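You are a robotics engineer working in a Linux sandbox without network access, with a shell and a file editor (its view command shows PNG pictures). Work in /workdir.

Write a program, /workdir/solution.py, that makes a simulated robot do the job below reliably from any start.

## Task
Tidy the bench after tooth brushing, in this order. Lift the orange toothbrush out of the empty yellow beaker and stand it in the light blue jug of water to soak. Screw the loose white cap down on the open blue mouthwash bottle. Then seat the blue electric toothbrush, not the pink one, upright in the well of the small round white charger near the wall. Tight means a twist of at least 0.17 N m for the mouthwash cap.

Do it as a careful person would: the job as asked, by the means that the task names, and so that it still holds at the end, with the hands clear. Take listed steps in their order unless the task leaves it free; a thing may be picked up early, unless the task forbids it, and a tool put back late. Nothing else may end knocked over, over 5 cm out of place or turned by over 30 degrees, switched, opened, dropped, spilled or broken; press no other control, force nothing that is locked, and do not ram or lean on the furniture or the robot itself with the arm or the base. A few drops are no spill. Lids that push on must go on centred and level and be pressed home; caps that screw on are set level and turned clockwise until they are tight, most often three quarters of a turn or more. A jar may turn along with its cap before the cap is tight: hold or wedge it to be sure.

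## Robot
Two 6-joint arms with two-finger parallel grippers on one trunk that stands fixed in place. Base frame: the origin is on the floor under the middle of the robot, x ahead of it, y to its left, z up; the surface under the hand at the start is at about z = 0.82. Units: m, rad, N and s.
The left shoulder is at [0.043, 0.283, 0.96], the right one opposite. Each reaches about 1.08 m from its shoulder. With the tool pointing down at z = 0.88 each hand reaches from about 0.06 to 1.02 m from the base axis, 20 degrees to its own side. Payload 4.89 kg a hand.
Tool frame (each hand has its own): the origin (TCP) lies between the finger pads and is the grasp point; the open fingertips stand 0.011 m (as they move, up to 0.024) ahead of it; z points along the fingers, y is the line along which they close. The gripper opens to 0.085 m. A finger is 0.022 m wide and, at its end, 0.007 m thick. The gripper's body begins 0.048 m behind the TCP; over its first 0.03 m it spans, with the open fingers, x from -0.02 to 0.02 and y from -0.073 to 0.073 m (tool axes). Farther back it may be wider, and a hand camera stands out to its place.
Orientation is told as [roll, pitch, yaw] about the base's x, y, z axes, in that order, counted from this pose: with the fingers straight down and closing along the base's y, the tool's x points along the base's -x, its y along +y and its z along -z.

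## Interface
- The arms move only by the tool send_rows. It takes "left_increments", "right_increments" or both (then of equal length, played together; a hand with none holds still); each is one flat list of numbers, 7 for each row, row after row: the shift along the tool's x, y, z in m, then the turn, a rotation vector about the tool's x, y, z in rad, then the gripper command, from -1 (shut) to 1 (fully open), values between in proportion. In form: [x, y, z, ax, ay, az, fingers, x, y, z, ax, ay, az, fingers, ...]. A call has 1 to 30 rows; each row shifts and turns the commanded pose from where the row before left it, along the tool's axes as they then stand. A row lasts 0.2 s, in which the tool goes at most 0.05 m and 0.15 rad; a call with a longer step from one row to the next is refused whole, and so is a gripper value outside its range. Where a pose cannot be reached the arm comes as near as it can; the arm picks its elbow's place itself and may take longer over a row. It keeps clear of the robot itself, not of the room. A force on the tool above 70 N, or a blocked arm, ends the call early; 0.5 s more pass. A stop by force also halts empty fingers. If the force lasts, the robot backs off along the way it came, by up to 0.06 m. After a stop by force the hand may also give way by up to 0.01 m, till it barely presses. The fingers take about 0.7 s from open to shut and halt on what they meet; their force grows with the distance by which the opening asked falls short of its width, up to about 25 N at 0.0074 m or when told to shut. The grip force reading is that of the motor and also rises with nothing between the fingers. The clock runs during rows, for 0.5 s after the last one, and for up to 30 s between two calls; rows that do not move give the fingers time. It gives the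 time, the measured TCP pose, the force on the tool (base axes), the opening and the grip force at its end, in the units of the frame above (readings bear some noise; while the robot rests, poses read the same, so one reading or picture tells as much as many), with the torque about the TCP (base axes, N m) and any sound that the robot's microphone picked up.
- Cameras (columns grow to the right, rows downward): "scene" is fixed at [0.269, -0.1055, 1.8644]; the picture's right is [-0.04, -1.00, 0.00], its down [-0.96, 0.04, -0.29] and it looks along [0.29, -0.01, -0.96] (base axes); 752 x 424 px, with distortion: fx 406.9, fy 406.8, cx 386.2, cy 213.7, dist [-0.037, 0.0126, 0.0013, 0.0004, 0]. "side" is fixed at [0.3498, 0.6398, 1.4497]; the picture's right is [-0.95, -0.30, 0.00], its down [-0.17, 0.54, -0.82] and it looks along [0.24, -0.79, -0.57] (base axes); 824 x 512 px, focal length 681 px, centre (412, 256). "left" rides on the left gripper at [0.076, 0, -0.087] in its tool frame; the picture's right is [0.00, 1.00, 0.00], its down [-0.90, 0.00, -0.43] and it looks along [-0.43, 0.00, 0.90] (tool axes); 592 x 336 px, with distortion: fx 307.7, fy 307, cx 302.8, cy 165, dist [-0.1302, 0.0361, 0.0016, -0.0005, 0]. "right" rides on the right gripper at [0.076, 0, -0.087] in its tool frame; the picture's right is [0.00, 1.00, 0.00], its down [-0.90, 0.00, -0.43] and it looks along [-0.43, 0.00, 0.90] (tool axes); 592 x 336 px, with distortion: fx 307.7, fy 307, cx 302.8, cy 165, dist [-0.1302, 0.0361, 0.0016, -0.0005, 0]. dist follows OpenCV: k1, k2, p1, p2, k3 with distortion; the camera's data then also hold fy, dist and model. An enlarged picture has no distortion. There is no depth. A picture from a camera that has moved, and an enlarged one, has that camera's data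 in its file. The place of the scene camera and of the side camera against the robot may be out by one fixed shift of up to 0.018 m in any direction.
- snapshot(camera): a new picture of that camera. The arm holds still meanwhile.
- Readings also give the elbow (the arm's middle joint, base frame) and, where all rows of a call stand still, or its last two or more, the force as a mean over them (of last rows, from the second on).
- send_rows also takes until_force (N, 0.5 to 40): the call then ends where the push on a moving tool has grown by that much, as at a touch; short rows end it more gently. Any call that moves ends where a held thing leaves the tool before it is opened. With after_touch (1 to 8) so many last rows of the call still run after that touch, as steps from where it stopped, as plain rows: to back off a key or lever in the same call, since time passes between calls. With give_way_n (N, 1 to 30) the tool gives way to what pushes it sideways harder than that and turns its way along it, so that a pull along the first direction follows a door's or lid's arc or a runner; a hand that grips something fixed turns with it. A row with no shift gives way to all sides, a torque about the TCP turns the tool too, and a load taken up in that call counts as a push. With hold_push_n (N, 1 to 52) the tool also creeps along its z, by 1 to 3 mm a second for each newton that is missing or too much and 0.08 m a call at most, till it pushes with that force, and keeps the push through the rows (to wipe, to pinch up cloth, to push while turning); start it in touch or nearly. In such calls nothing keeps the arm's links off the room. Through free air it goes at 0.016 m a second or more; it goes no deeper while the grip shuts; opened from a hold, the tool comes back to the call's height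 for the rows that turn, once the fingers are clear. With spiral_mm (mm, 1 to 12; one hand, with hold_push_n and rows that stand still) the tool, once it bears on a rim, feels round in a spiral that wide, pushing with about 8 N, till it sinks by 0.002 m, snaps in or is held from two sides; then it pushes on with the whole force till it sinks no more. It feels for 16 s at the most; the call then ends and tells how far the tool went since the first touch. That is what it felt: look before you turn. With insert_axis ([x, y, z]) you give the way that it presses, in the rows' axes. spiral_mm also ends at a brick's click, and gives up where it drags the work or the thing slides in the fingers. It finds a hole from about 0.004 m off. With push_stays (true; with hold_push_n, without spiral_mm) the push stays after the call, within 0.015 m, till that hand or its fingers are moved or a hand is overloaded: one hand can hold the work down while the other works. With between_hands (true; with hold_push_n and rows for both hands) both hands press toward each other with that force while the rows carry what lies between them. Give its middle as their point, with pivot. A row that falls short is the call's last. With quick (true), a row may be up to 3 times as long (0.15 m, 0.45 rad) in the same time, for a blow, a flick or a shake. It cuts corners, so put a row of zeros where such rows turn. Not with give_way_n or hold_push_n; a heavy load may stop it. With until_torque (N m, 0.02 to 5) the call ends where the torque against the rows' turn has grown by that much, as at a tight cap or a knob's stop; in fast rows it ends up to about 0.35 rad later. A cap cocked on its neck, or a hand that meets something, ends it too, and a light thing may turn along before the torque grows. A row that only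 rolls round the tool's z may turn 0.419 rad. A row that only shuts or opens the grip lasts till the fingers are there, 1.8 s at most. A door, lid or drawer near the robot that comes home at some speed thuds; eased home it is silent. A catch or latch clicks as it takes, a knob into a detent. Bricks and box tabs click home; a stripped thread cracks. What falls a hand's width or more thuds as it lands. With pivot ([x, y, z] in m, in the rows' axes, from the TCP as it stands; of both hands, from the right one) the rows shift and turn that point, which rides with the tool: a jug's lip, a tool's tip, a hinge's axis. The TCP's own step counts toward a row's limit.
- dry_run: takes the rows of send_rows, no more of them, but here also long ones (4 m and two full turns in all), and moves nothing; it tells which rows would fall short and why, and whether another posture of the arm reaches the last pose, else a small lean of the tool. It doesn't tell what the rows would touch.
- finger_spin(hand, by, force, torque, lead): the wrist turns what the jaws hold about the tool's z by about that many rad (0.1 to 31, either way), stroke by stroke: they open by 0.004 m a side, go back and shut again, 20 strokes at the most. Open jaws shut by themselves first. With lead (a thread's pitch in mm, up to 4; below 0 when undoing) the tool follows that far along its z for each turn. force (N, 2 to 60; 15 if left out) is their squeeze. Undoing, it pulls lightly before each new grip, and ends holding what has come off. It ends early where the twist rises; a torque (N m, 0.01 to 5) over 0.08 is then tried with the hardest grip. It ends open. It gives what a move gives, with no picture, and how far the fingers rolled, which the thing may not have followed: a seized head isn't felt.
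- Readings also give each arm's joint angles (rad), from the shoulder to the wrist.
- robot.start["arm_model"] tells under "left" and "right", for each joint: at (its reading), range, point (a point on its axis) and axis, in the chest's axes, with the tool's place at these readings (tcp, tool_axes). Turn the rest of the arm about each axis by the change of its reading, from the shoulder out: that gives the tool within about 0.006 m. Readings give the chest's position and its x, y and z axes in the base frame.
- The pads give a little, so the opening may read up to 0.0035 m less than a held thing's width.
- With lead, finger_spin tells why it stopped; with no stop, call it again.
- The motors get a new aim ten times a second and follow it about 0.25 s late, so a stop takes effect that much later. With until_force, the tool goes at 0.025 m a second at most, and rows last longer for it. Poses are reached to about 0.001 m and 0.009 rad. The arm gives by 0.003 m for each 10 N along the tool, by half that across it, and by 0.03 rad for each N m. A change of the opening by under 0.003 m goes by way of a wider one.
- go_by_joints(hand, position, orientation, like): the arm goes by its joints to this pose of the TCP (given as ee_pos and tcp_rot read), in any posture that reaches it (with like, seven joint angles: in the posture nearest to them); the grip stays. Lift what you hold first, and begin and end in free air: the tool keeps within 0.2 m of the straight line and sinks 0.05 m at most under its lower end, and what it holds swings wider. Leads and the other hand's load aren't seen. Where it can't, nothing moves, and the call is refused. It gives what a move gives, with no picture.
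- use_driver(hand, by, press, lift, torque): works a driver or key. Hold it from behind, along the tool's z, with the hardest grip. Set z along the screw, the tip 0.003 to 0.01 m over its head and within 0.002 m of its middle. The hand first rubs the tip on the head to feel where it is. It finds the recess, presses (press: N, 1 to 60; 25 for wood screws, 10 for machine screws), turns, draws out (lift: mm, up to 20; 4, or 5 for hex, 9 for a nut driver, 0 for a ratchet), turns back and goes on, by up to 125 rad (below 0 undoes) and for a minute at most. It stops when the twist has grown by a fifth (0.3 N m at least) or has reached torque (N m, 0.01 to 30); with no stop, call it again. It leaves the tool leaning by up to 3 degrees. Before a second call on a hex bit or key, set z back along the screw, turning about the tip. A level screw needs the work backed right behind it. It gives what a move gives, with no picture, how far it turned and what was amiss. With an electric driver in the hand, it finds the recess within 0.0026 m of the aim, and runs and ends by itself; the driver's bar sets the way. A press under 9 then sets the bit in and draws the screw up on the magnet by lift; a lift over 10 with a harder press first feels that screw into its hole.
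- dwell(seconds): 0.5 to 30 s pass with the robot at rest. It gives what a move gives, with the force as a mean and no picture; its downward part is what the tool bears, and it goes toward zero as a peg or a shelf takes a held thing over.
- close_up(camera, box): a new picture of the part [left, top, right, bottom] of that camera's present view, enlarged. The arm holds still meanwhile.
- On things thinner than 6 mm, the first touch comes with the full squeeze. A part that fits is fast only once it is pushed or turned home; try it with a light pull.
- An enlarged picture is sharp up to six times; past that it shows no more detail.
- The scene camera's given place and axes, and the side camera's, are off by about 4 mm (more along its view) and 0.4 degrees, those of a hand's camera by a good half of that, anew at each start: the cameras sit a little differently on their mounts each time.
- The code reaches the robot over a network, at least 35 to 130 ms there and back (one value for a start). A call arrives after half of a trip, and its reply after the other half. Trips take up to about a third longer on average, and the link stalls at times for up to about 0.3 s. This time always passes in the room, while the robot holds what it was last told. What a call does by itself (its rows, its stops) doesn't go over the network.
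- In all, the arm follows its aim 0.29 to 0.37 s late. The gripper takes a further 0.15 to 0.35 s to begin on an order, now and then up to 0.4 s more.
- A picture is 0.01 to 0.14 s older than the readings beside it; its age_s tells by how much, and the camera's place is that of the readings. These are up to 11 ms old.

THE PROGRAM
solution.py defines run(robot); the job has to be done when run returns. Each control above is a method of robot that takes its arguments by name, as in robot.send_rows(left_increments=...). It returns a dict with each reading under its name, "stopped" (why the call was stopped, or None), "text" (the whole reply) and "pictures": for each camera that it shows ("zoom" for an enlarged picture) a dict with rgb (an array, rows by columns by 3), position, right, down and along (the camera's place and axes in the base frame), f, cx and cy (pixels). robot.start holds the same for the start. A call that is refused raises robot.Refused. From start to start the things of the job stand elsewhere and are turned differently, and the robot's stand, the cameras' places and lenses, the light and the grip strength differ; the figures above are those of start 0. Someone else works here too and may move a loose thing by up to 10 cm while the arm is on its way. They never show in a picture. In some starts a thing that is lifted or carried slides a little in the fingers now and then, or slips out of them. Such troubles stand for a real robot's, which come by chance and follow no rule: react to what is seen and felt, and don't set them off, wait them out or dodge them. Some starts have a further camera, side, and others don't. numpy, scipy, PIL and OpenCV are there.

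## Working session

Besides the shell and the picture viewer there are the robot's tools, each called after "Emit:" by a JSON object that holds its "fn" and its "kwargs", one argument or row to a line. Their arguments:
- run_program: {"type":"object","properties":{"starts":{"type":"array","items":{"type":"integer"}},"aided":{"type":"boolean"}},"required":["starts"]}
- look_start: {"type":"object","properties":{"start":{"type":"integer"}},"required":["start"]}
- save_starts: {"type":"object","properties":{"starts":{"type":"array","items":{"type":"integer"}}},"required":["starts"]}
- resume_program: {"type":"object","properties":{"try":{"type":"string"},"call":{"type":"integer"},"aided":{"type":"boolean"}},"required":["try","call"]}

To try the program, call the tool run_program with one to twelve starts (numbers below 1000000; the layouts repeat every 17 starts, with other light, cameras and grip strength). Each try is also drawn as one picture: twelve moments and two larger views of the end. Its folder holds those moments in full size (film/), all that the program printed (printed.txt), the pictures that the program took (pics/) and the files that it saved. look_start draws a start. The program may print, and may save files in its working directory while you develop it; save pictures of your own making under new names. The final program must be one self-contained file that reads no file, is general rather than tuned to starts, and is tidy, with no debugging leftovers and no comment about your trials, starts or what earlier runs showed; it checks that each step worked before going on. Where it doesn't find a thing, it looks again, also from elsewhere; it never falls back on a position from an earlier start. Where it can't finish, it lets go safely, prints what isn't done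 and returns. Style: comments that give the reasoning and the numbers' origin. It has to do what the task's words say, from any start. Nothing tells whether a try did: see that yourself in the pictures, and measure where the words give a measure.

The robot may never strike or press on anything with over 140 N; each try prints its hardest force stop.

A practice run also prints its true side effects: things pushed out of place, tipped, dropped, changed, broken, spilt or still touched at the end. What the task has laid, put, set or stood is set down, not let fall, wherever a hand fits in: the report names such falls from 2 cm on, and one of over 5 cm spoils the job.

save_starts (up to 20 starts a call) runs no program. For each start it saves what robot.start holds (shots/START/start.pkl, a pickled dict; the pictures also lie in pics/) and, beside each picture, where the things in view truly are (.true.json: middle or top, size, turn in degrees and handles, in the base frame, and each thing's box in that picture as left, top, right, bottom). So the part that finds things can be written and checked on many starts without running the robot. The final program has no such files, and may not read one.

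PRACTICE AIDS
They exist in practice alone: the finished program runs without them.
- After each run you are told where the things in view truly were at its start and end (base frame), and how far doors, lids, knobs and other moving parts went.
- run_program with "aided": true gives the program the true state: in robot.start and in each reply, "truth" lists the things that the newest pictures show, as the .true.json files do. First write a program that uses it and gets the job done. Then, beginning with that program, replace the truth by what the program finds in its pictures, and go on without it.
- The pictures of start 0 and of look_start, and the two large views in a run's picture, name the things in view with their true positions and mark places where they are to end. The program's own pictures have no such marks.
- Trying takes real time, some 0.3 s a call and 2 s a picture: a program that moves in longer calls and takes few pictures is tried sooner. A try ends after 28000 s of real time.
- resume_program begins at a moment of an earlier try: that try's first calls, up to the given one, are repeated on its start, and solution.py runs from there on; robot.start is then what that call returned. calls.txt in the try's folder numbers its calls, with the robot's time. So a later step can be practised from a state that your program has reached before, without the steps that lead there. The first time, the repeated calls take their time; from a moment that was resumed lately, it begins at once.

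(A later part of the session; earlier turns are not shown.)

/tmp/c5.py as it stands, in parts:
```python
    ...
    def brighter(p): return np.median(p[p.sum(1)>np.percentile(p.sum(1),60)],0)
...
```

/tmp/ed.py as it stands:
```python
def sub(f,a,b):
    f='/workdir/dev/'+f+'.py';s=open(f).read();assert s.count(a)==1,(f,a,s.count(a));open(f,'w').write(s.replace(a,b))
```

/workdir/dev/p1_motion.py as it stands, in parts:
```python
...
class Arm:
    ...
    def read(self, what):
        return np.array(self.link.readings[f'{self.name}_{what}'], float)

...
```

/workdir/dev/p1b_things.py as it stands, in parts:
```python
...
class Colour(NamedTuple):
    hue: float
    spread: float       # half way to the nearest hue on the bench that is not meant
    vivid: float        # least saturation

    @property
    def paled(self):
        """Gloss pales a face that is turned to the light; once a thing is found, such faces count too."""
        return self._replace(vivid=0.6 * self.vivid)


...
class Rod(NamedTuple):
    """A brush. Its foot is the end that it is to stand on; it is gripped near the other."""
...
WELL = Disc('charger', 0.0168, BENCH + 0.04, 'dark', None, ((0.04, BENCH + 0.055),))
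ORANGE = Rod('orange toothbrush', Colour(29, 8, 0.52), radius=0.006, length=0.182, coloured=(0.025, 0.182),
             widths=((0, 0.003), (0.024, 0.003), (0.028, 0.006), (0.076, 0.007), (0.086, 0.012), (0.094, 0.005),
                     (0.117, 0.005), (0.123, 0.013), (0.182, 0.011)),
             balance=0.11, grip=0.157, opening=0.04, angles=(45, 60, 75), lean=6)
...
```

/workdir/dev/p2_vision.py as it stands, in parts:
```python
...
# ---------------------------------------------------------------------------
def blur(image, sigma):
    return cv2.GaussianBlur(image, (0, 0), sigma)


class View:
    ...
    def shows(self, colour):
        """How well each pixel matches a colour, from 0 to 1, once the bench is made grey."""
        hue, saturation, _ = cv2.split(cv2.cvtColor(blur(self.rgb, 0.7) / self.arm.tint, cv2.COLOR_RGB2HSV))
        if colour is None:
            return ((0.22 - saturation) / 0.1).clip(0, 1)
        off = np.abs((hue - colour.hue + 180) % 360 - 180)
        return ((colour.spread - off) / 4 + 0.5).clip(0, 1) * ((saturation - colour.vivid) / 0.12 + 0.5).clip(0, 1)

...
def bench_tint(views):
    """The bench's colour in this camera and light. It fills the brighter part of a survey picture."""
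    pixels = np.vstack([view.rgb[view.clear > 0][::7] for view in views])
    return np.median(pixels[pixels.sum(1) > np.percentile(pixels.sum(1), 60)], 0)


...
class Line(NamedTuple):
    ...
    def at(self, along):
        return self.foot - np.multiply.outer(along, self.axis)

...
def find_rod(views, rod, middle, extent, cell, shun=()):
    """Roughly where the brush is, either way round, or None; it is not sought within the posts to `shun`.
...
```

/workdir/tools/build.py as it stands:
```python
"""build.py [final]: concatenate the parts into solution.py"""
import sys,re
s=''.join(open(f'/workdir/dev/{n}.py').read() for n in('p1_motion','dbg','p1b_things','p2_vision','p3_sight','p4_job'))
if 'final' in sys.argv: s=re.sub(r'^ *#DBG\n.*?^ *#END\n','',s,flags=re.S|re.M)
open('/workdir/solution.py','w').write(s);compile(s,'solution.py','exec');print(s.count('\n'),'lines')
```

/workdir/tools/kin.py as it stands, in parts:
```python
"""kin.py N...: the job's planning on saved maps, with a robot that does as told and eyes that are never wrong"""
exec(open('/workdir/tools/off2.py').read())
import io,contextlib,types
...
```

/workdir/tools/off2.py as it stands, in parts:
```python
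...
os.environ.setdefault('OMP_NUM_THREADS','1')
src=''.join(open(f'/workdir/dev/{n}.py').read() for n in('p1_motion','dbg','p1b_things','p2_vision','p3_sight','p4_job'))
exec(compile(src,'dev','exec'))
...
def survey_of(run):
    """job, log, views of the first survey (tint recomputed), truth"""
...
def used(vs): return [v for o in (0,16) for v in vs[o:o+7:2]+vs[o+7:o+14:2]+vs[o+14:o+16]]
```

```bash
cd /workdir; cat dev/p4_job.py | head -330
```

```text
# ---------------------------------------------------------------------------
# The job
# ---------------------------------------------------------------------------
HOVER = 0.07            # a brush waits this far over a rim, so that its foot and the rim can be seen
JUG_DEPTH, WELL_DEPTH = 0.146, 0.026
BOTTLE_RADIUS = 0.022
CAP_WIDTHS = 0.025, 0.033
FLAT, SIDE = BENCH + 0.009, BENCH + CAP.radius           # the cap's middle as it stands or lies
TIP = deg(45)           # the hand tips the cap by pitching from this far one way to this far the other
OVER_CAP = 0.011        # the TCP over the cap's top: the pads then cover 13 of its 18 mm
# Side holds on the bottle as (height, pitch): camera underneath, or on top. Both
# keep the hand just off the bench and its pads below the bottle's shoulder.
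HOLDS = ((BENCH + 0.053, deg(58)), (BENCH + 0.05, deg(-70)))
OPEN = 0.012            # the gap of an open place; with the fingertips at the bench none is much wider
STROKE = 5              # steps of HEADINGS, 75 degrees: more would swing the hand into the other
PROOF = 0.2             # N m; the job asks for 0.17, and the wrists read to about 0.03
TIGHT = 0.23            # the twist at which a stroke ends, since it eases a little at rest


def side_holds(spot):
    """Each side hold from each heading. The bottle's axis lies 0.01 m ahead of the TCP, where the pads are."""
    return np.array([make_pose([*spot[:2], height] - 0.01 * np.sign(pitch) * heading(yaw), yaw, pitch)
                     for height, pitch in HOLDS for yaw in HEADINGS])


def top_grips(spot, top=CAP.height, yaws=HEADINGS):
    """The grip from above, at each yaw, on a cap whose top is at that height."""
    return np.array([make_pose([*spot[:2], top + OVER_CAP], yaw, 0) for yaw in yaws])


def swing(spot, height, yaw, first, last):
    """The hand pitches about the cap's middle. That lies just beyond the fingertips, so that they clear the bench."""
    return np.array([backed(make_pose([*spot[:2], height], yaw, pitch), fingertip(0) + 0.001)
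                     for pitch in np.linspace(first, last, 10)])


def bottle_balls(spot):
    return beads([*spot[:2], BENCH + 0.01], [*spot[:2], MOUTH.height - 0.015], BOTTLE_RADIUS)


def grip_angles(rod, line):
    """Of a thin brush that lies on the bench, slanting pads would catch only a corner."""
    return rod.angles if line.at(rod.grip)[2] > BENCH + 0.01 else (85, 75)


def brush_grips(line, along, angle, ahead):
    """Grips `along` from a brush's foot, the fingers at `angle` degrees to it and the brush `ahead` of the TCP."""
    # The fingers close square to the brush, with the camera on the side of its foot.
    dip = np.arcsin(-line.axis[2])
    pitch = deg(angle - 90) + dip
    yaws = deg(np.arange(-180, 180, 7.5)) if dip > deg(85) else [wrap(bearing(line.axis) + np.pi)]
    poses = np.array([backed(make_pose(line.at(along), yaw, pitch), ahead) for yaw in yaws])
    # On the bench, the pads' lowest corner must stay 2 mm above it.
    corner = poses[0, 2] - fingertip(0) * np.cos(pitch) - 0.011 * abs(np.sin(pitch))
    return raised(poses, max(0, BENCH + 0.002 - corner))


def placings(held, foot, lean, yaws):
    """Poses that bring a brush's foot to `foot`, leaning so far away from the hand; `held` is in the tool frame."""
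    poses = np.array([make_pose(foot, yaw, np.arctan2(held.axis[0], held.axis[2]) - lean) for yaw in yaws])
    return shifted(poses, -tool_axes(poses) @ held.foot)


class Job:
    def __init__(self, robot):
        self.link, self.room = Link(robot), Room()
        self.arms = left, right = Arm('left', self.link, self.room), Arm('right', self.link, self.room)
        left.other, right.other = right, left
        self.sight = Sight(self.link, self.room, self.arms)
        self.openings = {}      # for each hand that holds something, the opening that it came with
        self.put_back = {}      # and how it would put the thing back
        self.capped = False
        self.well = None        # where the well was last seen; a brush in it hides it

    # ----- gripping -----
    def take(self, arm, name, widths, load, put_back):
        """Shut the fingers, and check by their opening that they hold the thing."""
        self.openings[arm], self.put_back[arm] = arm.asked, functools.partial(put_back, arm, arm.pose)
        width = arm.set_fingers(0)
        if not widths[0] < width < widths[1]:
            self.release(arm)
            raise Trouble(f'the fingers shut to {width:.3f} m, so they missed the {name}')
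        arm.bear(load)
        self.room.posts.pop(name, None)
        #DBG
        WATCH[arm] = [name, None]
        #END

    def release(self, arm):
        """Open, and draw back along the fingers."""
        #DBG
        WATCH.pop(arm, None)
        #END
        arm.set_fingers(self.openings.pop(arm))
        arm.load = None
        arm.move(backed(arm.pose, 0.06), step=0.015)

    @staticmethod
    def set_down(arm, pose):
        """Lower what the hand holds till it bears: where it was taken or, with no way there, right here."""
        # A brush that has slid down to its head hangs 0.1 m lower, unless it already stands on something.
        hang = 0.1 if arm.width < arm.gauge - 0.005 else 0
        if arm.miss(pose) < 0.002 or hang and arm.feel_down(0.008, 2):
            return
        if hang:
            arm.rise()
            arm.bear(arm.carried(raised(arm.pose, -hang)[None])[0])
        arm.try_travel(raised(pose, hang + 0.06), narrow=0)
        arm.feel_down(arm.pose[2] - BENCH, 2)

    def recover(self):
        """Put back what the hands still hold, the last taken first, and lift them clear."""
        for arm in [*reversed(self.openings)]:
            if arm.width < 0.003:                       # it has slipped out
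                arm.load = None
                del self.openings[arm]
            else:
                with reporting('Could not put it back'):
                    self.put_back[arm]()
                with reporting('Could not draw back'):
                    self.release(arm)
        for arm in self.arms:
            with reporting('Could not rise'):
                arm.rise()

    def open_place(self, arm, name, gaps_at):
        """The nearest bare place where the hand has room, and the gap there for each of the HEADINGS."""
        for spot in sorted(self.sight.bare, key=lambda spot: apart(spot, arm.pose)):
            gaps = gaps_at(spot)
            if gaps.max() > OPEN:
                return spot, gaps
        raise Trouble(f'there is no open place to lay the {name} down')

    # ----- the two brushes -----
    def stances(self, arm, rod, disc, held, floor):
        """Poses that stand the brush on `floor`, and the gap at each; `held` is in the tool frame.

        The hand goes down there slowly and by touch, so it needs no allowance for the map's error.
        """
        poses = placings(held, floor, deg(rod.lean), deg(np.arange(-180, 180, 3)))
        hovering = raised(poses, disc.height + HOVER - floor[2])
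        gaps = np.minimum(arm.entry_gaps(poses, rod.opening, (disc.name, rod.name, 'arm', 'load')),
                          arm.gaps(hovering, rod.opening, (rod.name, 'arm', 'load')))
        return poses, gaps + NARROW

    def plan_grip(self, arm, rod, disc, line, floor):
        """The clearest grip on the brush from which it can also be stood on `floor`, or None."""
        best = 0, None
        # The brush best crosses the pads' middle, 0.008 m ahead of the TCP; nearer the tips needs less room.
        depths = (0.008, 1), (0.013, 0.55)
        for (rank, angle), (ahead, merit) in itertools.product(enumerate(grip_angles(rod, line)), depths):
            poses = brush_grips(line, rod.grip, angle, ahead)
            gaps = arm.entry_gaps(poses, rod.opening, (rod.name,))
            grip = poses[np.argmax(gaps)]
            standing = self.stances(arm, rod, disc, line.seen_from(grip), floor)[1]
            gap = min(gaps.max(), standing.max(), ENOUGH)
            #DBG
            print('    grip', ahead, np.degrees(grip[3:]).round(), gaps.max().round(3), 'stand', standing.max().round(3))
            #END
            if gap > NARROW and gap * merit * 0.8 ** rank > best[0]:
                best = gap * merit * 0.8 ** rank, grip
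        return best[1]

    def pick_brush(self, arm, rod, line, grip):
        """Grip the brush and lift it clear; returns where it is in the tool frame."""
        arm.asked = rod.opening
        arm.travel(backed(grip, 0.06))
        if not self.sight.rod_stays(arm, rod, line):
            raise Trouble(f'the {rod.name} has been moved')
        arm.close_in(grip)
        if grip[2] < BENCH + 0.03:                      # on the bench, each millimetre of pad counts
            arm.feel_down(0.005, 1.5)
        self.take(arm, rod.name, (rod.radius / 2, 2 * rod.radius + 0.004), line.balls(rod), self.set_down)
        held = line.seen_from(arm.pose)
        arm.move(raised(grip, 0.06), step=0.012)
        return held

    def lay_out(self, arm, rod, line):
        """Take a brush wherever the hand gets at it, best near its middle, and lay it where it can be gripped well."""
        def layings(spot):
            return placings(Line(held.at(along), held.axis), spot + rod.radius * UP, np.pi / 2, HEADINGS)

        def gaps_at(spot):
            poses = layings(spot)
            later = np.vstack([brush_grips(laid, rod.grip, grip_angles(rod, laid)[0], 0.008)
                               for laid in map(held.placed, poses)])
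            return np.minimum(arm.entry_gaps(poses, rod.opening), arm.entry_gaps(later, rod.opening, ('load',)))
        choices = [(along, grip) for along in np.arange(0.04, rod.grip + 0.01, 0.015) for angle in range(60, 121, 15)
                   for grip in brush_grips(line, along, angle, 0.013)]
        gaps = arm.entry_gaps(np.array([grip for _, grip in choices]), rod.opening, (rod.name,))
        if gaps.max() < NARROW:
            raise Trouble(f'there is no room to grip the {rod.name}')
        tolls = [0.1 * abs(along - rod.balance) + 0.01 * abs(grip[4]) for along, grip in choices]
        along, grip = choices[np.argmax(np.where(gaps >= NARROW, gaps.clip(max=ENOUGH) - tolls, -np.inf))]
        held = self.pick_brush(arm, rod, line, grip)
        spot, gaps = self.open_place(arm, rod.name, gaps_at)
        arm.travel_to_best(raised(layings(spot), 0.05), np.where(gaps > OPEN, gaps, -np.inf))
        arm.feel_down(0.06, 2)
        line = held.placed(arm.pose)
        self.release(arm)
        self.sight.note_rod(rod, line)

    def stand_brush(self, arm, rod, line, disc, depth):
        """Take a brush and stand it `depth` below the rim of the jug or the charger; returns where it is left."""
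        floor = self.sight.known(disc) - depth * UP
        grip = self.plan_grip(arm, rod, disc, line, floor)
        if grip is None and -line.axis[2] < np.cos(deg(20)):       # it has fallen into a narrow place
            self.lay_out(arm, rod, line)
            line = self.sight.rod(arm, rod)
            grip = self.plan_grip(arm, rod, disc, line, floor)
        if grip is None:
            raise Trouble(f'there is no room to take the {rod.name} to the {disc.name}')
        held = self.pick_brush(arm, rod, line, grip)
        waiting, measured = arm.pose, False
        for _ in range(8):
            poses, gaps = self.stances(arm, rod, disc, held, floor)
            # The other hand sees the brush best if the fingers close along the line toward that arm.
            facing = np.abs(tool_axes(poses)[:, :, 1] @ unit(arm.other.linkage.points[0] - floor))
            scores = gaps.clip(max=0.025) * (1 + 0.5 * facing - 0.1 * np.abs(wrap(poses[:, 3] - arm.pose[3])))
            scores[gaps <= 0] = -np.inf
            above, best = raised(poses, depth + HOVER), np.argmax(scores)
            # After a large correction the brush is measured once more before it goes down.
            if not (measured and gaps[best] > 0 and arm.miss(above[best]) < disc.radius / 2):
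                arm.travel_to_best(above, scores)
            elif self.lower_brush(arm, poses[best], depth):
                left_at = held.placed(arm.pose)
                self.room.posts[rod.name] = [(*floor[:2], disc.radius + 0.02 * bool(rod.lean), floor[2] + rod.length)]
                self.release(arm)
                return left_at
            # If things hide the rim from every side, the touch has to tell whether it is still there.
            measured = not self.sight.other_sees_moved(arm, disc)
            if measured:
                held = self.sight.rod_at_hand(arm, rod, held.placed(arm.pose)).seen_from(arm.pose)
                arm.bear(held.placed(arm.pose).balls(rod))
                as_found = placings(held, line.foot, np.arccos(-line.axis[2]), waiting[3:4])[0]
                self.put_back[arm] = functools.partial(self.set_down, arm, as_found)
            elif disc is WELL:                          # the one view that found it is enough only for the wide jug
                arm.other.park()
                arm.travel(waiting)
                self.sight.disc(arm.other, disc)
            floor = self.sight.known(disc) - depth * UP
            arm.other.park()
        raise Trouble(f'the {rod.name} would not go into the {disc.name}')

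    def lower_brush(self, arm, stance, depth):
        """Lower the brush till it stands; if it lands on anything but the floor, lift it again."""
        arm.settle(raised(stance, depth + HOVER - 0.02))
        stopped = arm.follow([raised(stance, min(depth + 0.01, 0.03))], step=0.005, until_force=3)
        stopped = stopped or arm.feel_down(arm.pose[2] - stance[2] + 0.018, 2.5)
        #DBG
        print('  short by', arm.pose[2] - stance[2], arm.read('ft_force'), arm.width)
        #END
        # The well's floor lies 0.026 m under its rim and 0.014 m over the bench; the limits are half way to each.
        if stopped and -0.007 < arm.pose[2] - stance[2] < 0.013:
            return True
        arm.move(raised(arm.pose, stance[2] + depth + HOVER - arm.pose[2]), step=0.012)
        return False

    def soak_brush(self):
        arm = self.sight.nearest_arm(JUG)
        arm.other.park()
        self.sight.disc(arm, JUG)
        if not self.sight.rim_shows(arm, JUG, ORANGE):
            self.stand_brush(arm, ORANGE, self.sight.rod(arm, ORANGE), JUG, JUG_DEPTH)
            if not self.sight.rim_shows(arm, JUG, ORANGE):
                raise Trouble('the orange toothbrush does not show in the jug')

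    def dock_brush(self):
        def off_well(line):
            return np.inf if self.well is None else np.linalg.norm(np.cross(self.well - line.foot, line.axis))

        def seated(line):
            #DBG
            print('  seated', round(off_well(line) * 1000, 1), np.degrees(np.arccos(min(1, -line.axis[2]))).round(1), truth(ELECTRIC.name))
            #END
            # The well leaves the handle 3 mm of play, and the charger is loose: it can
            # shift a little, and it leans by several degrees if it stands on its cord.
            return off_well(line) < 0.008 and -line.axis[2] > np.cos(deg(10))
        arm = self.sight.nearest_arm(ELECTRIC)
        arm.other.park()
        line = self.sight.rod(arm, ELECTRIC)
        if seated(line):
            return
        if off_well(line) < WELL.radius:                # it sticks in the well
            self.sight.note(WELL, self.well)
        else:
            self.well = self.sight.disc(arm, WELL)
        line = self.stand_brush(arm, ELECTRIC, line, WELL, WELL_DEPTH)
        self.well = self.sight.known(WELL)
        if not seated(self.sight.rod_at_hand(arm, ELECTRIC, line)):
            raise Trouble('the electric toothbrush does not stand upright in the well')

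    # ----- the cap -----
    def stroke_gaps(self, turner, spot, skip=(), **options):
        """For each heading, the least gap in a stroke on the cap that begins there."""
        poses, skip = top_grips(spot, SHUT_CAP.height), ('bottle', 'cap', *skip)
        gaps = np.minimum(*(turner.gaps(raised(poses, by), 0.04, skip, **options) for by in (0, 0.06)))
        # A stroke must not cross the wrist's stop, where the last joint's angle jumps.
        roll = turner.linkage.solve(poses)[0][:, 5]
        return np.where(np.abs(roll - np.roll(roll, STROKE)) < np.pi,
                        np.min([np.roll(gaps, k) for k in range(STROKE + 1)], 0), -1)

    def plan_hold(self, mouth, cap):
        """Which hand holds the bottle, and where it brings it so that the other can pick and turn the cap.

        The plan with the widest least gap wins, a carry of 0.1 m costing as much as 5 mm
        of gap; most often none is needed. Returns the holder, its pose before and after
        the carry, and the yaw at which the strokes begin. A cap that is on the neck is given as None.
        """
        grips, best = side_holds(mouth), (NARROW - 0.015, None)
        entries = {arm: arm.entry_gaps(grips, 0.07, ('bottle', 'arm')).clip(max=ENOUGH) for arm in self.arms}
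        swings = np.abs(wrap(grips[:, None, 3] - grips[:, 3])) + 9 * (grips[:, None, 4] != grips[:, 4])
        shifts = np.array(list(itertools.product(np.arange(-10, 11) * 0.025, np.arange(-10, 11) * 0.025, [0])))
        for shift in sorted(shifts, key=np.linalg.norm):
            spot, toll = mouth + shift, 0.05 * np.linalg.norm(shift)
            # The bench reaches at least as far forward as the bottle and the bare places.
            if ENOUGH - toll <= best[0] or spot[0] < self.sight.bare[:, 0].min(initial=mouth[0]):
                continue
            path = self.room.gap(np.array([bottle_balls(p) for p in np.linspace(mouth, spot, 20)]), ('bottle', 'bench'))
            if path.min() < min(0.012, path[0] - 0.001):
                continue
            ends = side_holds(spot)
            for holder in self.arms:
                alone = min(entries[holder].max(), self.stroke_gaps(holder.other, spot, ('arm',)).max())
                if alone < max(NARROW, best[0] + toll):
                    continue
                bounds = np.minimum.outer(entries[holder], holder.gaps(ends, 2 * BOTTLE_RADIUS, ('bottle', 'arm')))
                bounds = np.where(swings < deg(80), bounds.clip(max=alone), -1)
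```

```bash
cd /workdir; cat dev/p4_job.py | tail -n +331
```

```text
                # The holder's wrist is least in the way on the side away from the other arm.
                facing = tool_axes(ends)[:, :, 2] @ unit(holder.other.linkage.points[0] - spot)
                tolls = toll + 0.003 * swings + 0.004 * (0.3 - facing).clip(0)
                for i, j in zip(*np.unravel_index(np.argsort(tolls - bounds, None)[:12], bounds.shape)):
                    if bounds[i, j] < max(NARROW, best[0] + tolls[i, j] + 0.0005):
                        break
                    way = holder.linkage.unwound(np.array([grips[i], ends[j]]))
                    others = holder.body_at(tuple(ends[j]), 2 * BOTTLE_RADIUS)
                    strokes = self.stroke_gaps(holder.other, spot, other=others)
                    others = np.vstack([others, bottle_balls(spot) + [0, 0, 0, 0.006]])
                    picks = (strokes if cap is None else
                             holder.other.entry_gaps(top_grips(cap), 0.045, ('bottle', 'cap'), other=others))
                    gap = min(bounds[i, j], strokes.max(), picks.max(),
                              holder.gaps(dense(way, 0.02, 0.15), 2 * BOTTLE_RADIUS, ('bottle', 'arm')).min())
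                    if gap > NARROW and gap - tolls[i, j] > best[0]:
                        best = gap - tolls[i, j], (holder, way, HEADINGS[np.argmax(strokes)])
                        #DBG
                        print('    plan', holder.name, shift[:2], np.degrees(way[:, 3:]).ravel().round(), 'bound %.3f strokes %.3f picks %.3f gap %.3f' % (bounds[i, j], strokes.max(), picks.max(), gap))
                        #END
        if best[1] is None:
            raise Trouble('there is no room to hold the bottle and turn its cap')
        return best[1]

    def carry_bottle(self, holder, goal):
        """Along the bench, 4 mm above it: an open bottle must have nowhere to fall."""
        if holder.miss(goal) > 0.01:
            holder.other.park()
            holder.move(raised(holder.pose, 0.004), raised(goal, 0.004), step=0.01, swing=0.07)
            holder.feel_down(0.008, 2)
            # Let go for a moment, so that it stands flat on the bench whatever it did in the fingers.
            holder.set_fingers(0.055)
            holder.settle(goal)
            holder.set_fingers(0)

    @staticmethod
    def over_cap(arm, grips, tolls=0):
        """Go to 0.06 m above the clearest of the grips, and return that one."""
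        arm.asked = 0.045
        gaps = arm.entry_gaps(grips, arm.asked, ('cap',))
        scores = np.where(gaps > 0.002, gaps.clip(max=0.03) - tolls, -np.inf)
        return grips[arm.travel_to_best(raised(grips, 0.06), scores)]

    def take_cap(self, arm, grip):
        arm.close_in(grip)
        ball = [*grip[:2], grip[2] - OVER_CAP - 0.006, CAP.radius]
        self.take(arm, 'cap', CAP_WIDTHS, np.array([ball]), self.set_down)

    def lift_cap(self, arm, grip):
        self.take_cap(arm, grip)
        arm.move(raised(grip, 0.03), step=0.012)

    def tip_cap(self, arm, yaws, middles):
        """Take a fallen cap to an open place and tip it by a quarter turn for each height of its middle."""
        def gaps_at(spot):
            poses = np.vstack([swing(spot, FLAT, yaw, -TIP, TIP) for yaw in HEADINGS])
            return arm.gaps(poses, 0.045, ('load',)).reshape(len(HEADINGS), -1).min(1)
        self.lift_cap(arm, self.over_cap(arm, top_grips(self.sight.known(CAP), yaws=yaws)))
        place, gaps = self.open_place(arm, 'cap', gaps_at)
        scores = np.where(gaps > NARROW, gaps - 0.001 * np.abs(wrap(HEADINGS - arm.pose[3])), -np.inf)
        yaw = HEADINGS[arm.travel_to_best(raised(top_grips(place), 0.03), scores)]
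        arm.settle(raised(top_grips(place, yaws=[yaw])[0], 0.01))
        arm.feel_down(0.015, 2)
        self.put_back[arm] = functools.partial(arm.feel_down, 0.02, 2)
        for middle in middles:
            # On its side it can only roll toward a finger, and the next grip centres it again.
            arm.set_fingers(0.04)
            back = swing(place, middle, yaw, arm.pose[4], -TIP)
            arm.move(*back)
            arm.settle(back[-1])
            if not CAP_WIDTHS[0] < arm.set_fingers(0) < CAP_WIDTHS[1]:
                raise Trouble('the fingers missed the cap')
            over = swing(place, BENCH + 0.023, yaw, -TIP, TIP)
            arm.move(*over)
            arm.settle(over[-1])
            arm.feel_down(0.018, 2)
            #DBG
            print('  tipped', arm.width, truth('cap'), arm.to_tool(truth('cap')[0]) if truth('cap') else 0, arm.to_base([0, 0, .025]), np.degrees(yaw))
            #END
        self.release(arm)
        self.sight.note(CAP, np.array([*place[:2], CAP.height]))

    def right_cap(self):
        """A cap that has slipped out of the fingers can lie any way up; tip it onto its open end."""
        arm = self.sight.nearest_arm(CAP)
        arm.other.park()
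        if self.sight.known(CAP)[2] == ON_SIDE:
            yaw = self.sight.cap_axis(arm)
            self.tip_cap(arm, [yaw, wrap(yaw + np.pi)], (SIDE,))
        if self.sight.cap_is_hollow(arm):
            self.tip_cap(arm, HEADINGS, (FLAT, SIDE))
        return self.sight.disc(arm, CAP)

    def pick_cap(self, turner, first):
        tolls = 0.002 * np.abs(wrap(HEADINGS - first))
        for _ in range(4):
            grip = self.over_cap(turner, top_grips(self.sight.disc(turner, CAP)), tolls)
            if self.sight.disc_moved(turner, CAP, []) is False:
                return self.lift_cap(turner, grip)
            # Glare on the bench can drown the white cap's edge; it does so from one heading only.
            tolls = tolls + 0.02 * (np.abs(wrap(HEADINGS - grip[3])) < deg(40))
        raise Trouble('the cap is not where it was seen')

    #DBG
    def probe(self, arm, tag):
        self.sight.picture(arm, arm.to_base([0, 0, OVER_CAP]), 0.03); t = truth('cap')
        print('  cap', tag, t, t and arm.to_tool(t[0]), arm.width, truth('bottle'))

    #END
    def set_cap(self, turner, start):
        """Set the cap over the neck; `start` is the hand's pose on a cap that is screwed down."""
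        on_rim = raised(start, PERCHED_CAP.height - SHUT_CAP.height)
        turner.travel(raised(on_rim, 0.03))
        turner.move(raised(on_rim, 0.012))
        turner.settle(raised(on_rim, 0.012))
        #DBG
        self.probe(turner, 'over')
        #END
        turner.feel_down(0.03, 2.5)
        # The cap has under 1 mm of play on the neck, so it often lands on the rim, 11 mm above the thread.
        touch = turner.pose[2]
        if touch > on_rim[2] - 0.007:
            turner.send([np.zeros(6)] * 3, hold_push_n=8, spiral_mm=4)
        #DBG
        self.probe(turner, 'set'); print('  touch', touch - on_rim[2], 'sank', touch - turner.pose[2], turner.pose - start)
        #END
        if turner.pose[2] > max(touch, on_rim[2]) - 0.007 or turner.width < CAP_WIDTHS[0]:
            turner.move(raised(turner.pose, 0.03), step=0.012)
            raise Trouble('the cap would not go over the neck')

    def tighten(self, turner, start):
        """Turn the cap clockwise, stroke by stroke, till it bears the twist that makes it tight."""
        put_back, self.put_back[turner] = self.put_back[turner], lambda: None    # now it is best left on the neck
        start = make_pose([*turner.pose[:2], start[2]], *start[3:])
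        stroke = [[0, 0, 0, 0, 0, deg(7.5)]] * 2 * STROKE
        for _ in range(12):                             # 2.5 turns; the thread has about one
            stopped = turner.send(stroke, hold_push_n=5, until_torque=TIGHT)['stopped']
            if stopped:
                self.link.call('dwell', seconds=0.5)
            #DBG
            print('  stroke', np.degrees(wrap(start[3] - turner.pose[3])).round(), turner.pose[:3] - start[:3], turner.read('ft_force'), turner.read('torque')[2], turner.other.read('torque')[2])
            #END
            # What one wrist gives, the other takes.
            twist = abs(turner.read('torque')[2] - turner.other.read('torque')[2]) / 2
            if stopped and twist > PROOF:
                break
            # The hand creeps down as it pushes; each stroke begins no lower than on a shut cap.
            regrip = raised(start, max(turner.pose[2] - start[2], 0))
            turner.set_fingers(0.04)
            turner.move(regrip)
            turner.settle(regrip)
            if not CAP_WIDTHS[0] < turner.set_fingers(0) < CAP_WIDTHS[1]:
                raise Trouble('the cap is no longer on the neck')
        else:
            stopped = None
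        # A cap that has only jammed on the neck comes off at a light pull; one in its thread does not.
        #DBG
        z = turner.pose[2]
        #END
        fast = turner.follow([raised(turner.pose, 0.008)], step=0.001, until_force=5)
        #DBG
        print('  pull', turner.pose[2] - z, turner.read('ft_force'), turner.read('torque')[2], truth('cap'))
        #END
        if not fast:
            self.put_back[turner] = put_back
            turner.move(raised(turner.pose, 0.03), step=0.012)
            raise Trouble('the cap did not take the thread')
        if not stopped:
            raise Trouble('the cap does not get tight')
        print(f'The cap is tight: it bore a twist of {twist:.2f} N m.')

    def cap_bottle(self):
        if self.capped:
            return
        top, looker = self.sight.top, self.sight.nearest_arm(MOUTH)
        cap = self.right_cap() if top is MOUTH else None
        looker.other.park()
        mouth = self.sight.disc(looker, top)
        #DBG
        t0 = time.process_time()
        #END
        holder, (home, work), first = self.plan_hold(mouth, cap)
        turner = holder.other
        #DBG
        print('  hold', holder.name, home[:3], np.degrees(home[3:]), work[:3], np.degrees(work[3:]), 'first', np.degrees(first), 'time', round(time.process_time() - t0, 1))
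        #END
        turner.park()
        holder.asked = 0.07
        holder.travel(backed(home, 0.06))
        if self.sight.other_sees_moved(holder, top) is not False:
            raise Trouble('the bottle has been moved')
        turner.park()
        holder.close_in(home)
        self.take(holder, 'bottle', (0.039, 0.047), bottle_balls(mouth), self.carry_bottle)
        neck = holder.to_tool(mouth)
        self.carry_bottle(holder, work)
        self.sight.note(top, holder.to_base(neck))
        seen = self.sight.disc(turner, top)
        start = top_grips(seen, SHUT_CAP.height, [first])[0]
        if top is MOUTH:
            self.pick_cap(turner, first)
            self.set_cap(turner, start)
        else:
            self.take_cap(turner, self.over_cap(turner, top_grips(seen, seen[2], [first])))
        self.tighten(turner, start)
        self.capped = True
        self.release(turner)
        self.carry_bottle(holder, home)
        self.sight.note(top, holder.to_base(neck))
        self.release(holder)


@contextlib.contextmanager
def reporting(what):
    """Print a trouble instead of passing it on. A fit that a poor picture leaves without data counts as one."""
    try:
        yield
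    except (Trouble, ValueError) as trouble:
        print(f'{what}: {trouble}.')


def run(robot):
    #DBG
    import sys; stdout, sys.stdout = sys.stdout, open('dbg.txt', 'w', buffering=1)
    try:
        run_(robot)
    finally:
        dump(); sys.stdout = stdout
        print(''.join(l[:110].rstrip() + '\n' for l in open('dbg.txt') if l[0] != ' ' or l.startswith('  SLID')))


def run_(robot):
    #END
    job, surveyed, undone = Job(robot), False, []
    for step, aim in ((job.soak_brush, 'standing the orange toothbrush in the jug'),
                      (job.cap_bottle, 'screwing the cap down on the mouthwash bottle'),
                      (job.dock_brush, 'seating the electric toothbrush in its charger')):
        for _ in range(4):
            with reporting(f'Trouble in {aim}'):
                if not surveyed:
                    job.sight.survey()
                surveyed = False
                step()
                surveyed = True
                #DBG
                print('DONE', step.__name__, job.link.readings['t'], round(time.process_time()))
                #END
                break
            # Something may have been moved or dropped, so the next attempt begins with a new survey.
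            #DBG
            for a in job.arms: job.sight.picture(a)
            #END
            job.recover()
        else:
            undone.append(aim)
    for arm in job.arms:
        with reporting('Could not park'):
            arm.park()
    print('Not done: ' + '; '.join(undone) + '.' if undone else 'The bench is tidy.')
```

```bash
cd /workdir; cat > /tmp/e1.py <<'EOF'
exec(open('/tmp/ed.py').read())
sub('p1b_things', """    vivid: float        # least saturation
""", """    vivid: float        # least saturation
    lit: float = 0      # its strongest channel in full light, if that outshines the bench's, which is 1
""")
sub('p1b_things', "ORANGE = Rod('orange toothbrush', Colour(29, 8, 0.52), radius", "# The orange has a saturation of 0.63 to 0.72; the wooden comb has its hue, but only 0.53.\nORANGE = Rod('orange toothbrush', Colour(29, 8, 0.57, 1.15), radius")
sub('p2_vision', """def blur(image, sigma):""", """CLIPPED = 245           # of 255; the grain spreads a channel that is overexposed this far down


def blur(image, sigma):""")
sub('p2_vision', """        hue, saturation, _ = cv2.split(cv2.cvtColor(blur(self.rgb, 0.7) / self.arm.tint, cv2.COLOR_RGB2HSV))
""", """        rgb = blur(self.rgb, 0.7)
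        balanced = rgb / self.arm.tint
        # An overexposed channel reads too low, which turns orange into yellow. It is taken to be as bright as
        # the brightest, and as the colour is in full light where the green is less than the yellow beaker's.
        lit = np.float32(colour.lit if colour else 0) * (balanced[..., 1:2] < 0.88)
        balanced = np.where(rgb > CLIPPED, np.maximum(balanced.max(2, keepdims=True), lit), balanced)
        hue, saturation, _ = cv2.split(cv2.cvtColor(balanced, cv2.COLOR_RGB2HSV))
""")
sub('p2_vision', """    pixels = np.vstack([view.rgb[view.clear > 0][::7] for view in views])
    return np.median(pixels[pixels.sum(1) > np.percentile(pixels.sum(1), 60)], 0)
""", """    def brighter(pixels):
        return np.median(pixels[pixels.sum(1) >= np.percentile(pixels.sum(1), 60)], 0)
    pixels = np.vstack([view.rgb[view.clear > 0][::7] for view in views])
    # Where the lit bench is overexposed, its hue is true only in the shade and its level only in the weakest channel.
    hue = brighter(pixels[pixels.max(1) < CLIPPED])
    return hue * (brighter(pixels) / hue).max()
""")
EOF
python3 /tmp/e1.py; python3 tools/build.py; cat > /tmp/c6.py <<'EOF'
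exec(open('/workdir/tools/off2.py').read())
import io,contextlib,glob
for run in sorted(glob.glob('/workdir/runs/034_start*')+glob.glob('/workdir/runs/011_start*')):
    run=run.split('/')[-1]
    try:
        with contextlib.redirect_stdout(io.StringIO()): job,log,vs,T=survey_of(run)
    except Exception as e:
        print(run,'ERR',repr(e)[:80]); continue
    c=np.array(T['toothbrush']['centre'])
    with contextlib.redirect_stdout(io.StringIO()) as b:
        l=find_rod(used(vs),ORANGE,np.array([.65,0]),(.45,.7),.004)
    print(run,job.arms[0].tint.round(),job.arms[1].tint.round(),job.arms[0].tint.dtype, None if l is None else np.round((l.at(.1035)-c)*1000), b.getvalue().split()[3:4],flush=True)
EOF
timeout 500 python3 /tmp/c6.py
```

```text
2069 lines
011_start1 [184. 161. 135.] [197. 180. 155.] float32 [-1. 26. -2.] ['524']
011_start10 [208. 206. 187.] [214. 213. 193.] float32 [-3. 60.  9.] ['345']
011_start11 [200. 179. 156.] [208. 213. 201.] float32 [ 2. 60. -7.] ['350']
011_start12 [186. 181. 163.] [201. 208. 189.] float32 [-12.  57.  31.] ['421']
011_start13 [225. 208. 185.] [239. 229. 207.] float32 [-4. 59.  7.] ['298']
011_start14 [202. 195. 171.] [199. 197. 180.] float32 [-5. 59.  8.] ['377']
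011_start16 [215. 211. 193.] [235. 222. 200.] float32 [-4. 63.  5.] ['274']
011_start2 [188. 186. 172.] [192. 186. 164.] float32 [-3. 28. -1.] ['617']
011_start3 [190. 172. 156.] [166. 156. 139.] float32 [-3. 61.  6.] ['371']
011_start5 [190. 184. 168.] [182. 175. 157.] float32 [ 0. 28. -5.] ['601']
011_start6 [180. 171. 151.] [179. 171. 153.] float32 [-0. 58. -4.] ['393']
011_start8 [190. 190. 171.] [220. 209. 181.] float32 [-2. 37.  3.] ['541']
034_start115 [235. 213. 174.] [284. 272. 229.] float32 [-3. 61.  5.] ['300']
034_start334 [264. 201. 160.] [201. 192. 177.] float32 [-3. 61.  7.] ['347']
034_start355 [184. 171. 144.] [252. 240. 206.] float32 [-5. 59.  9.] ['417']
034_start358 [213. 198. 173.] [213. 206. 182.] float32 [-5. 64. 11.] ['296']
034_start363 [229. 215. 185.] [268. 218. 176.] float32 [-3. 60.  7.] ['388']
034_start364 [274. 263. 234.] [246. 232. 201.] float32 [-5. 59.  5.] ['392']
```

```bash
cd /workdir; grep -h "survey orange" runs/011_start{1,10,11,12,13}/dbg.txt | cut -c1-170; cat dev/x7.py; cat dev/dbg.py
```

```text
# practice only: let go of a thing part way through its carry
_follow = Arm.follow
def follow(self, way, *a, **k):
    w = WATCH.get(self)
    if not hasattr(self.link, 'drops'):
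        rng = np.random.default_rng(int(abs(self.link.robot.start['left_ee_pos'][0]) * 1e4 + abs(self.link.robot.start['right_ee_pos'][1]) * 1e5))
        self.link.drops = {n: int(rng.choice(c)) for n, c in DROP.items()}; print('DROPS', self.link.drops)
    d = self.link.drops
    if w and w[0] in d and self.load is not None:
        d[w[0]] -= 1
        if d[w[0]] < 0:
            del d[w[0]]; self.asked = .045; _follow(self, dense([make_pose(self.pose[:3], way[0][3] + wrap(self.pose[3] - way[0][3]), self.pose[4]), *way], .02, .07)[1:4], *a, **k); self.set_fingers(.045); self.set_fingers(0); print('DROPPED', w[0], self.pose)
            return 'the held thing left the tool'
    return _follow(self, way, *a, **k)
Arm.follow = follow
DROP = {'electric toothbrush': [1, 2, 3, 4]}
#DBG
import pickle, time
LOG=[];SCORES={};TRUTH={}
def dump():
    pickle.dump(LOG,open('log.pkl','wb'))
def note_truth(reply):
    for t in reply.get('truth') or []:
        n,size=t['name'],t.get('size',[0])
        if n=='mouthwash cap' and max(size)>.034 or n=='mouthwash bottle' and max(size)>.13: continue
        if n=='electric toothbrush':
            if 'pink' not in TRUTH and round(t['centre'][1]*1000)%10==5: TRUTH['pink']=t
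            if 'pink' in TRUTH and np.linalg.norm(np.subtract(t['centre'],TRUTH['pink']['centre']))<.01: continue
        TRUTH[n]=t
def truth(n):
    t=TRUTH.get({'jug':'jug','bottle':'mouthwash bottle','cap':'mouthwash cap','charger':'toothbrush charger well','orange toothbrush':'toothbrush'}.get(n,n))
    return t and (t.get('centre',t.get('top')),t.get('yaw'),t.get('tilt'))
WATCH={}
def watch(link):
    for arm,w in WATCH.items():
        t=truth(w[0])
        if t and arm.asked==0 and link.readings.get('truth') is not None:
            p=arm.to_tool(t[0])
            if w[1] is None: w[1]=p
            if np.linalg.norm(p-w[1])>.004:
                print('  SLID',w[0],((p-w[1])*1000).round(1),'t',link.readings['t'],'w',arm.width,t); w[1]=p
np.set_printoptions(precision=4,suppress=True,linewidth=160)
#END
grep: runs/011_start1/dbg.txt: No such file or directory
grep: runs/011_start10/dbg.txt: No such file or directory
grep: runs/011_start11/dbg.txt: No such file or directory
grep: runs/011_start12/dbg.txt: No such file or directory
grep: runs/011_start13/dbg.txt: No such file or directory
```

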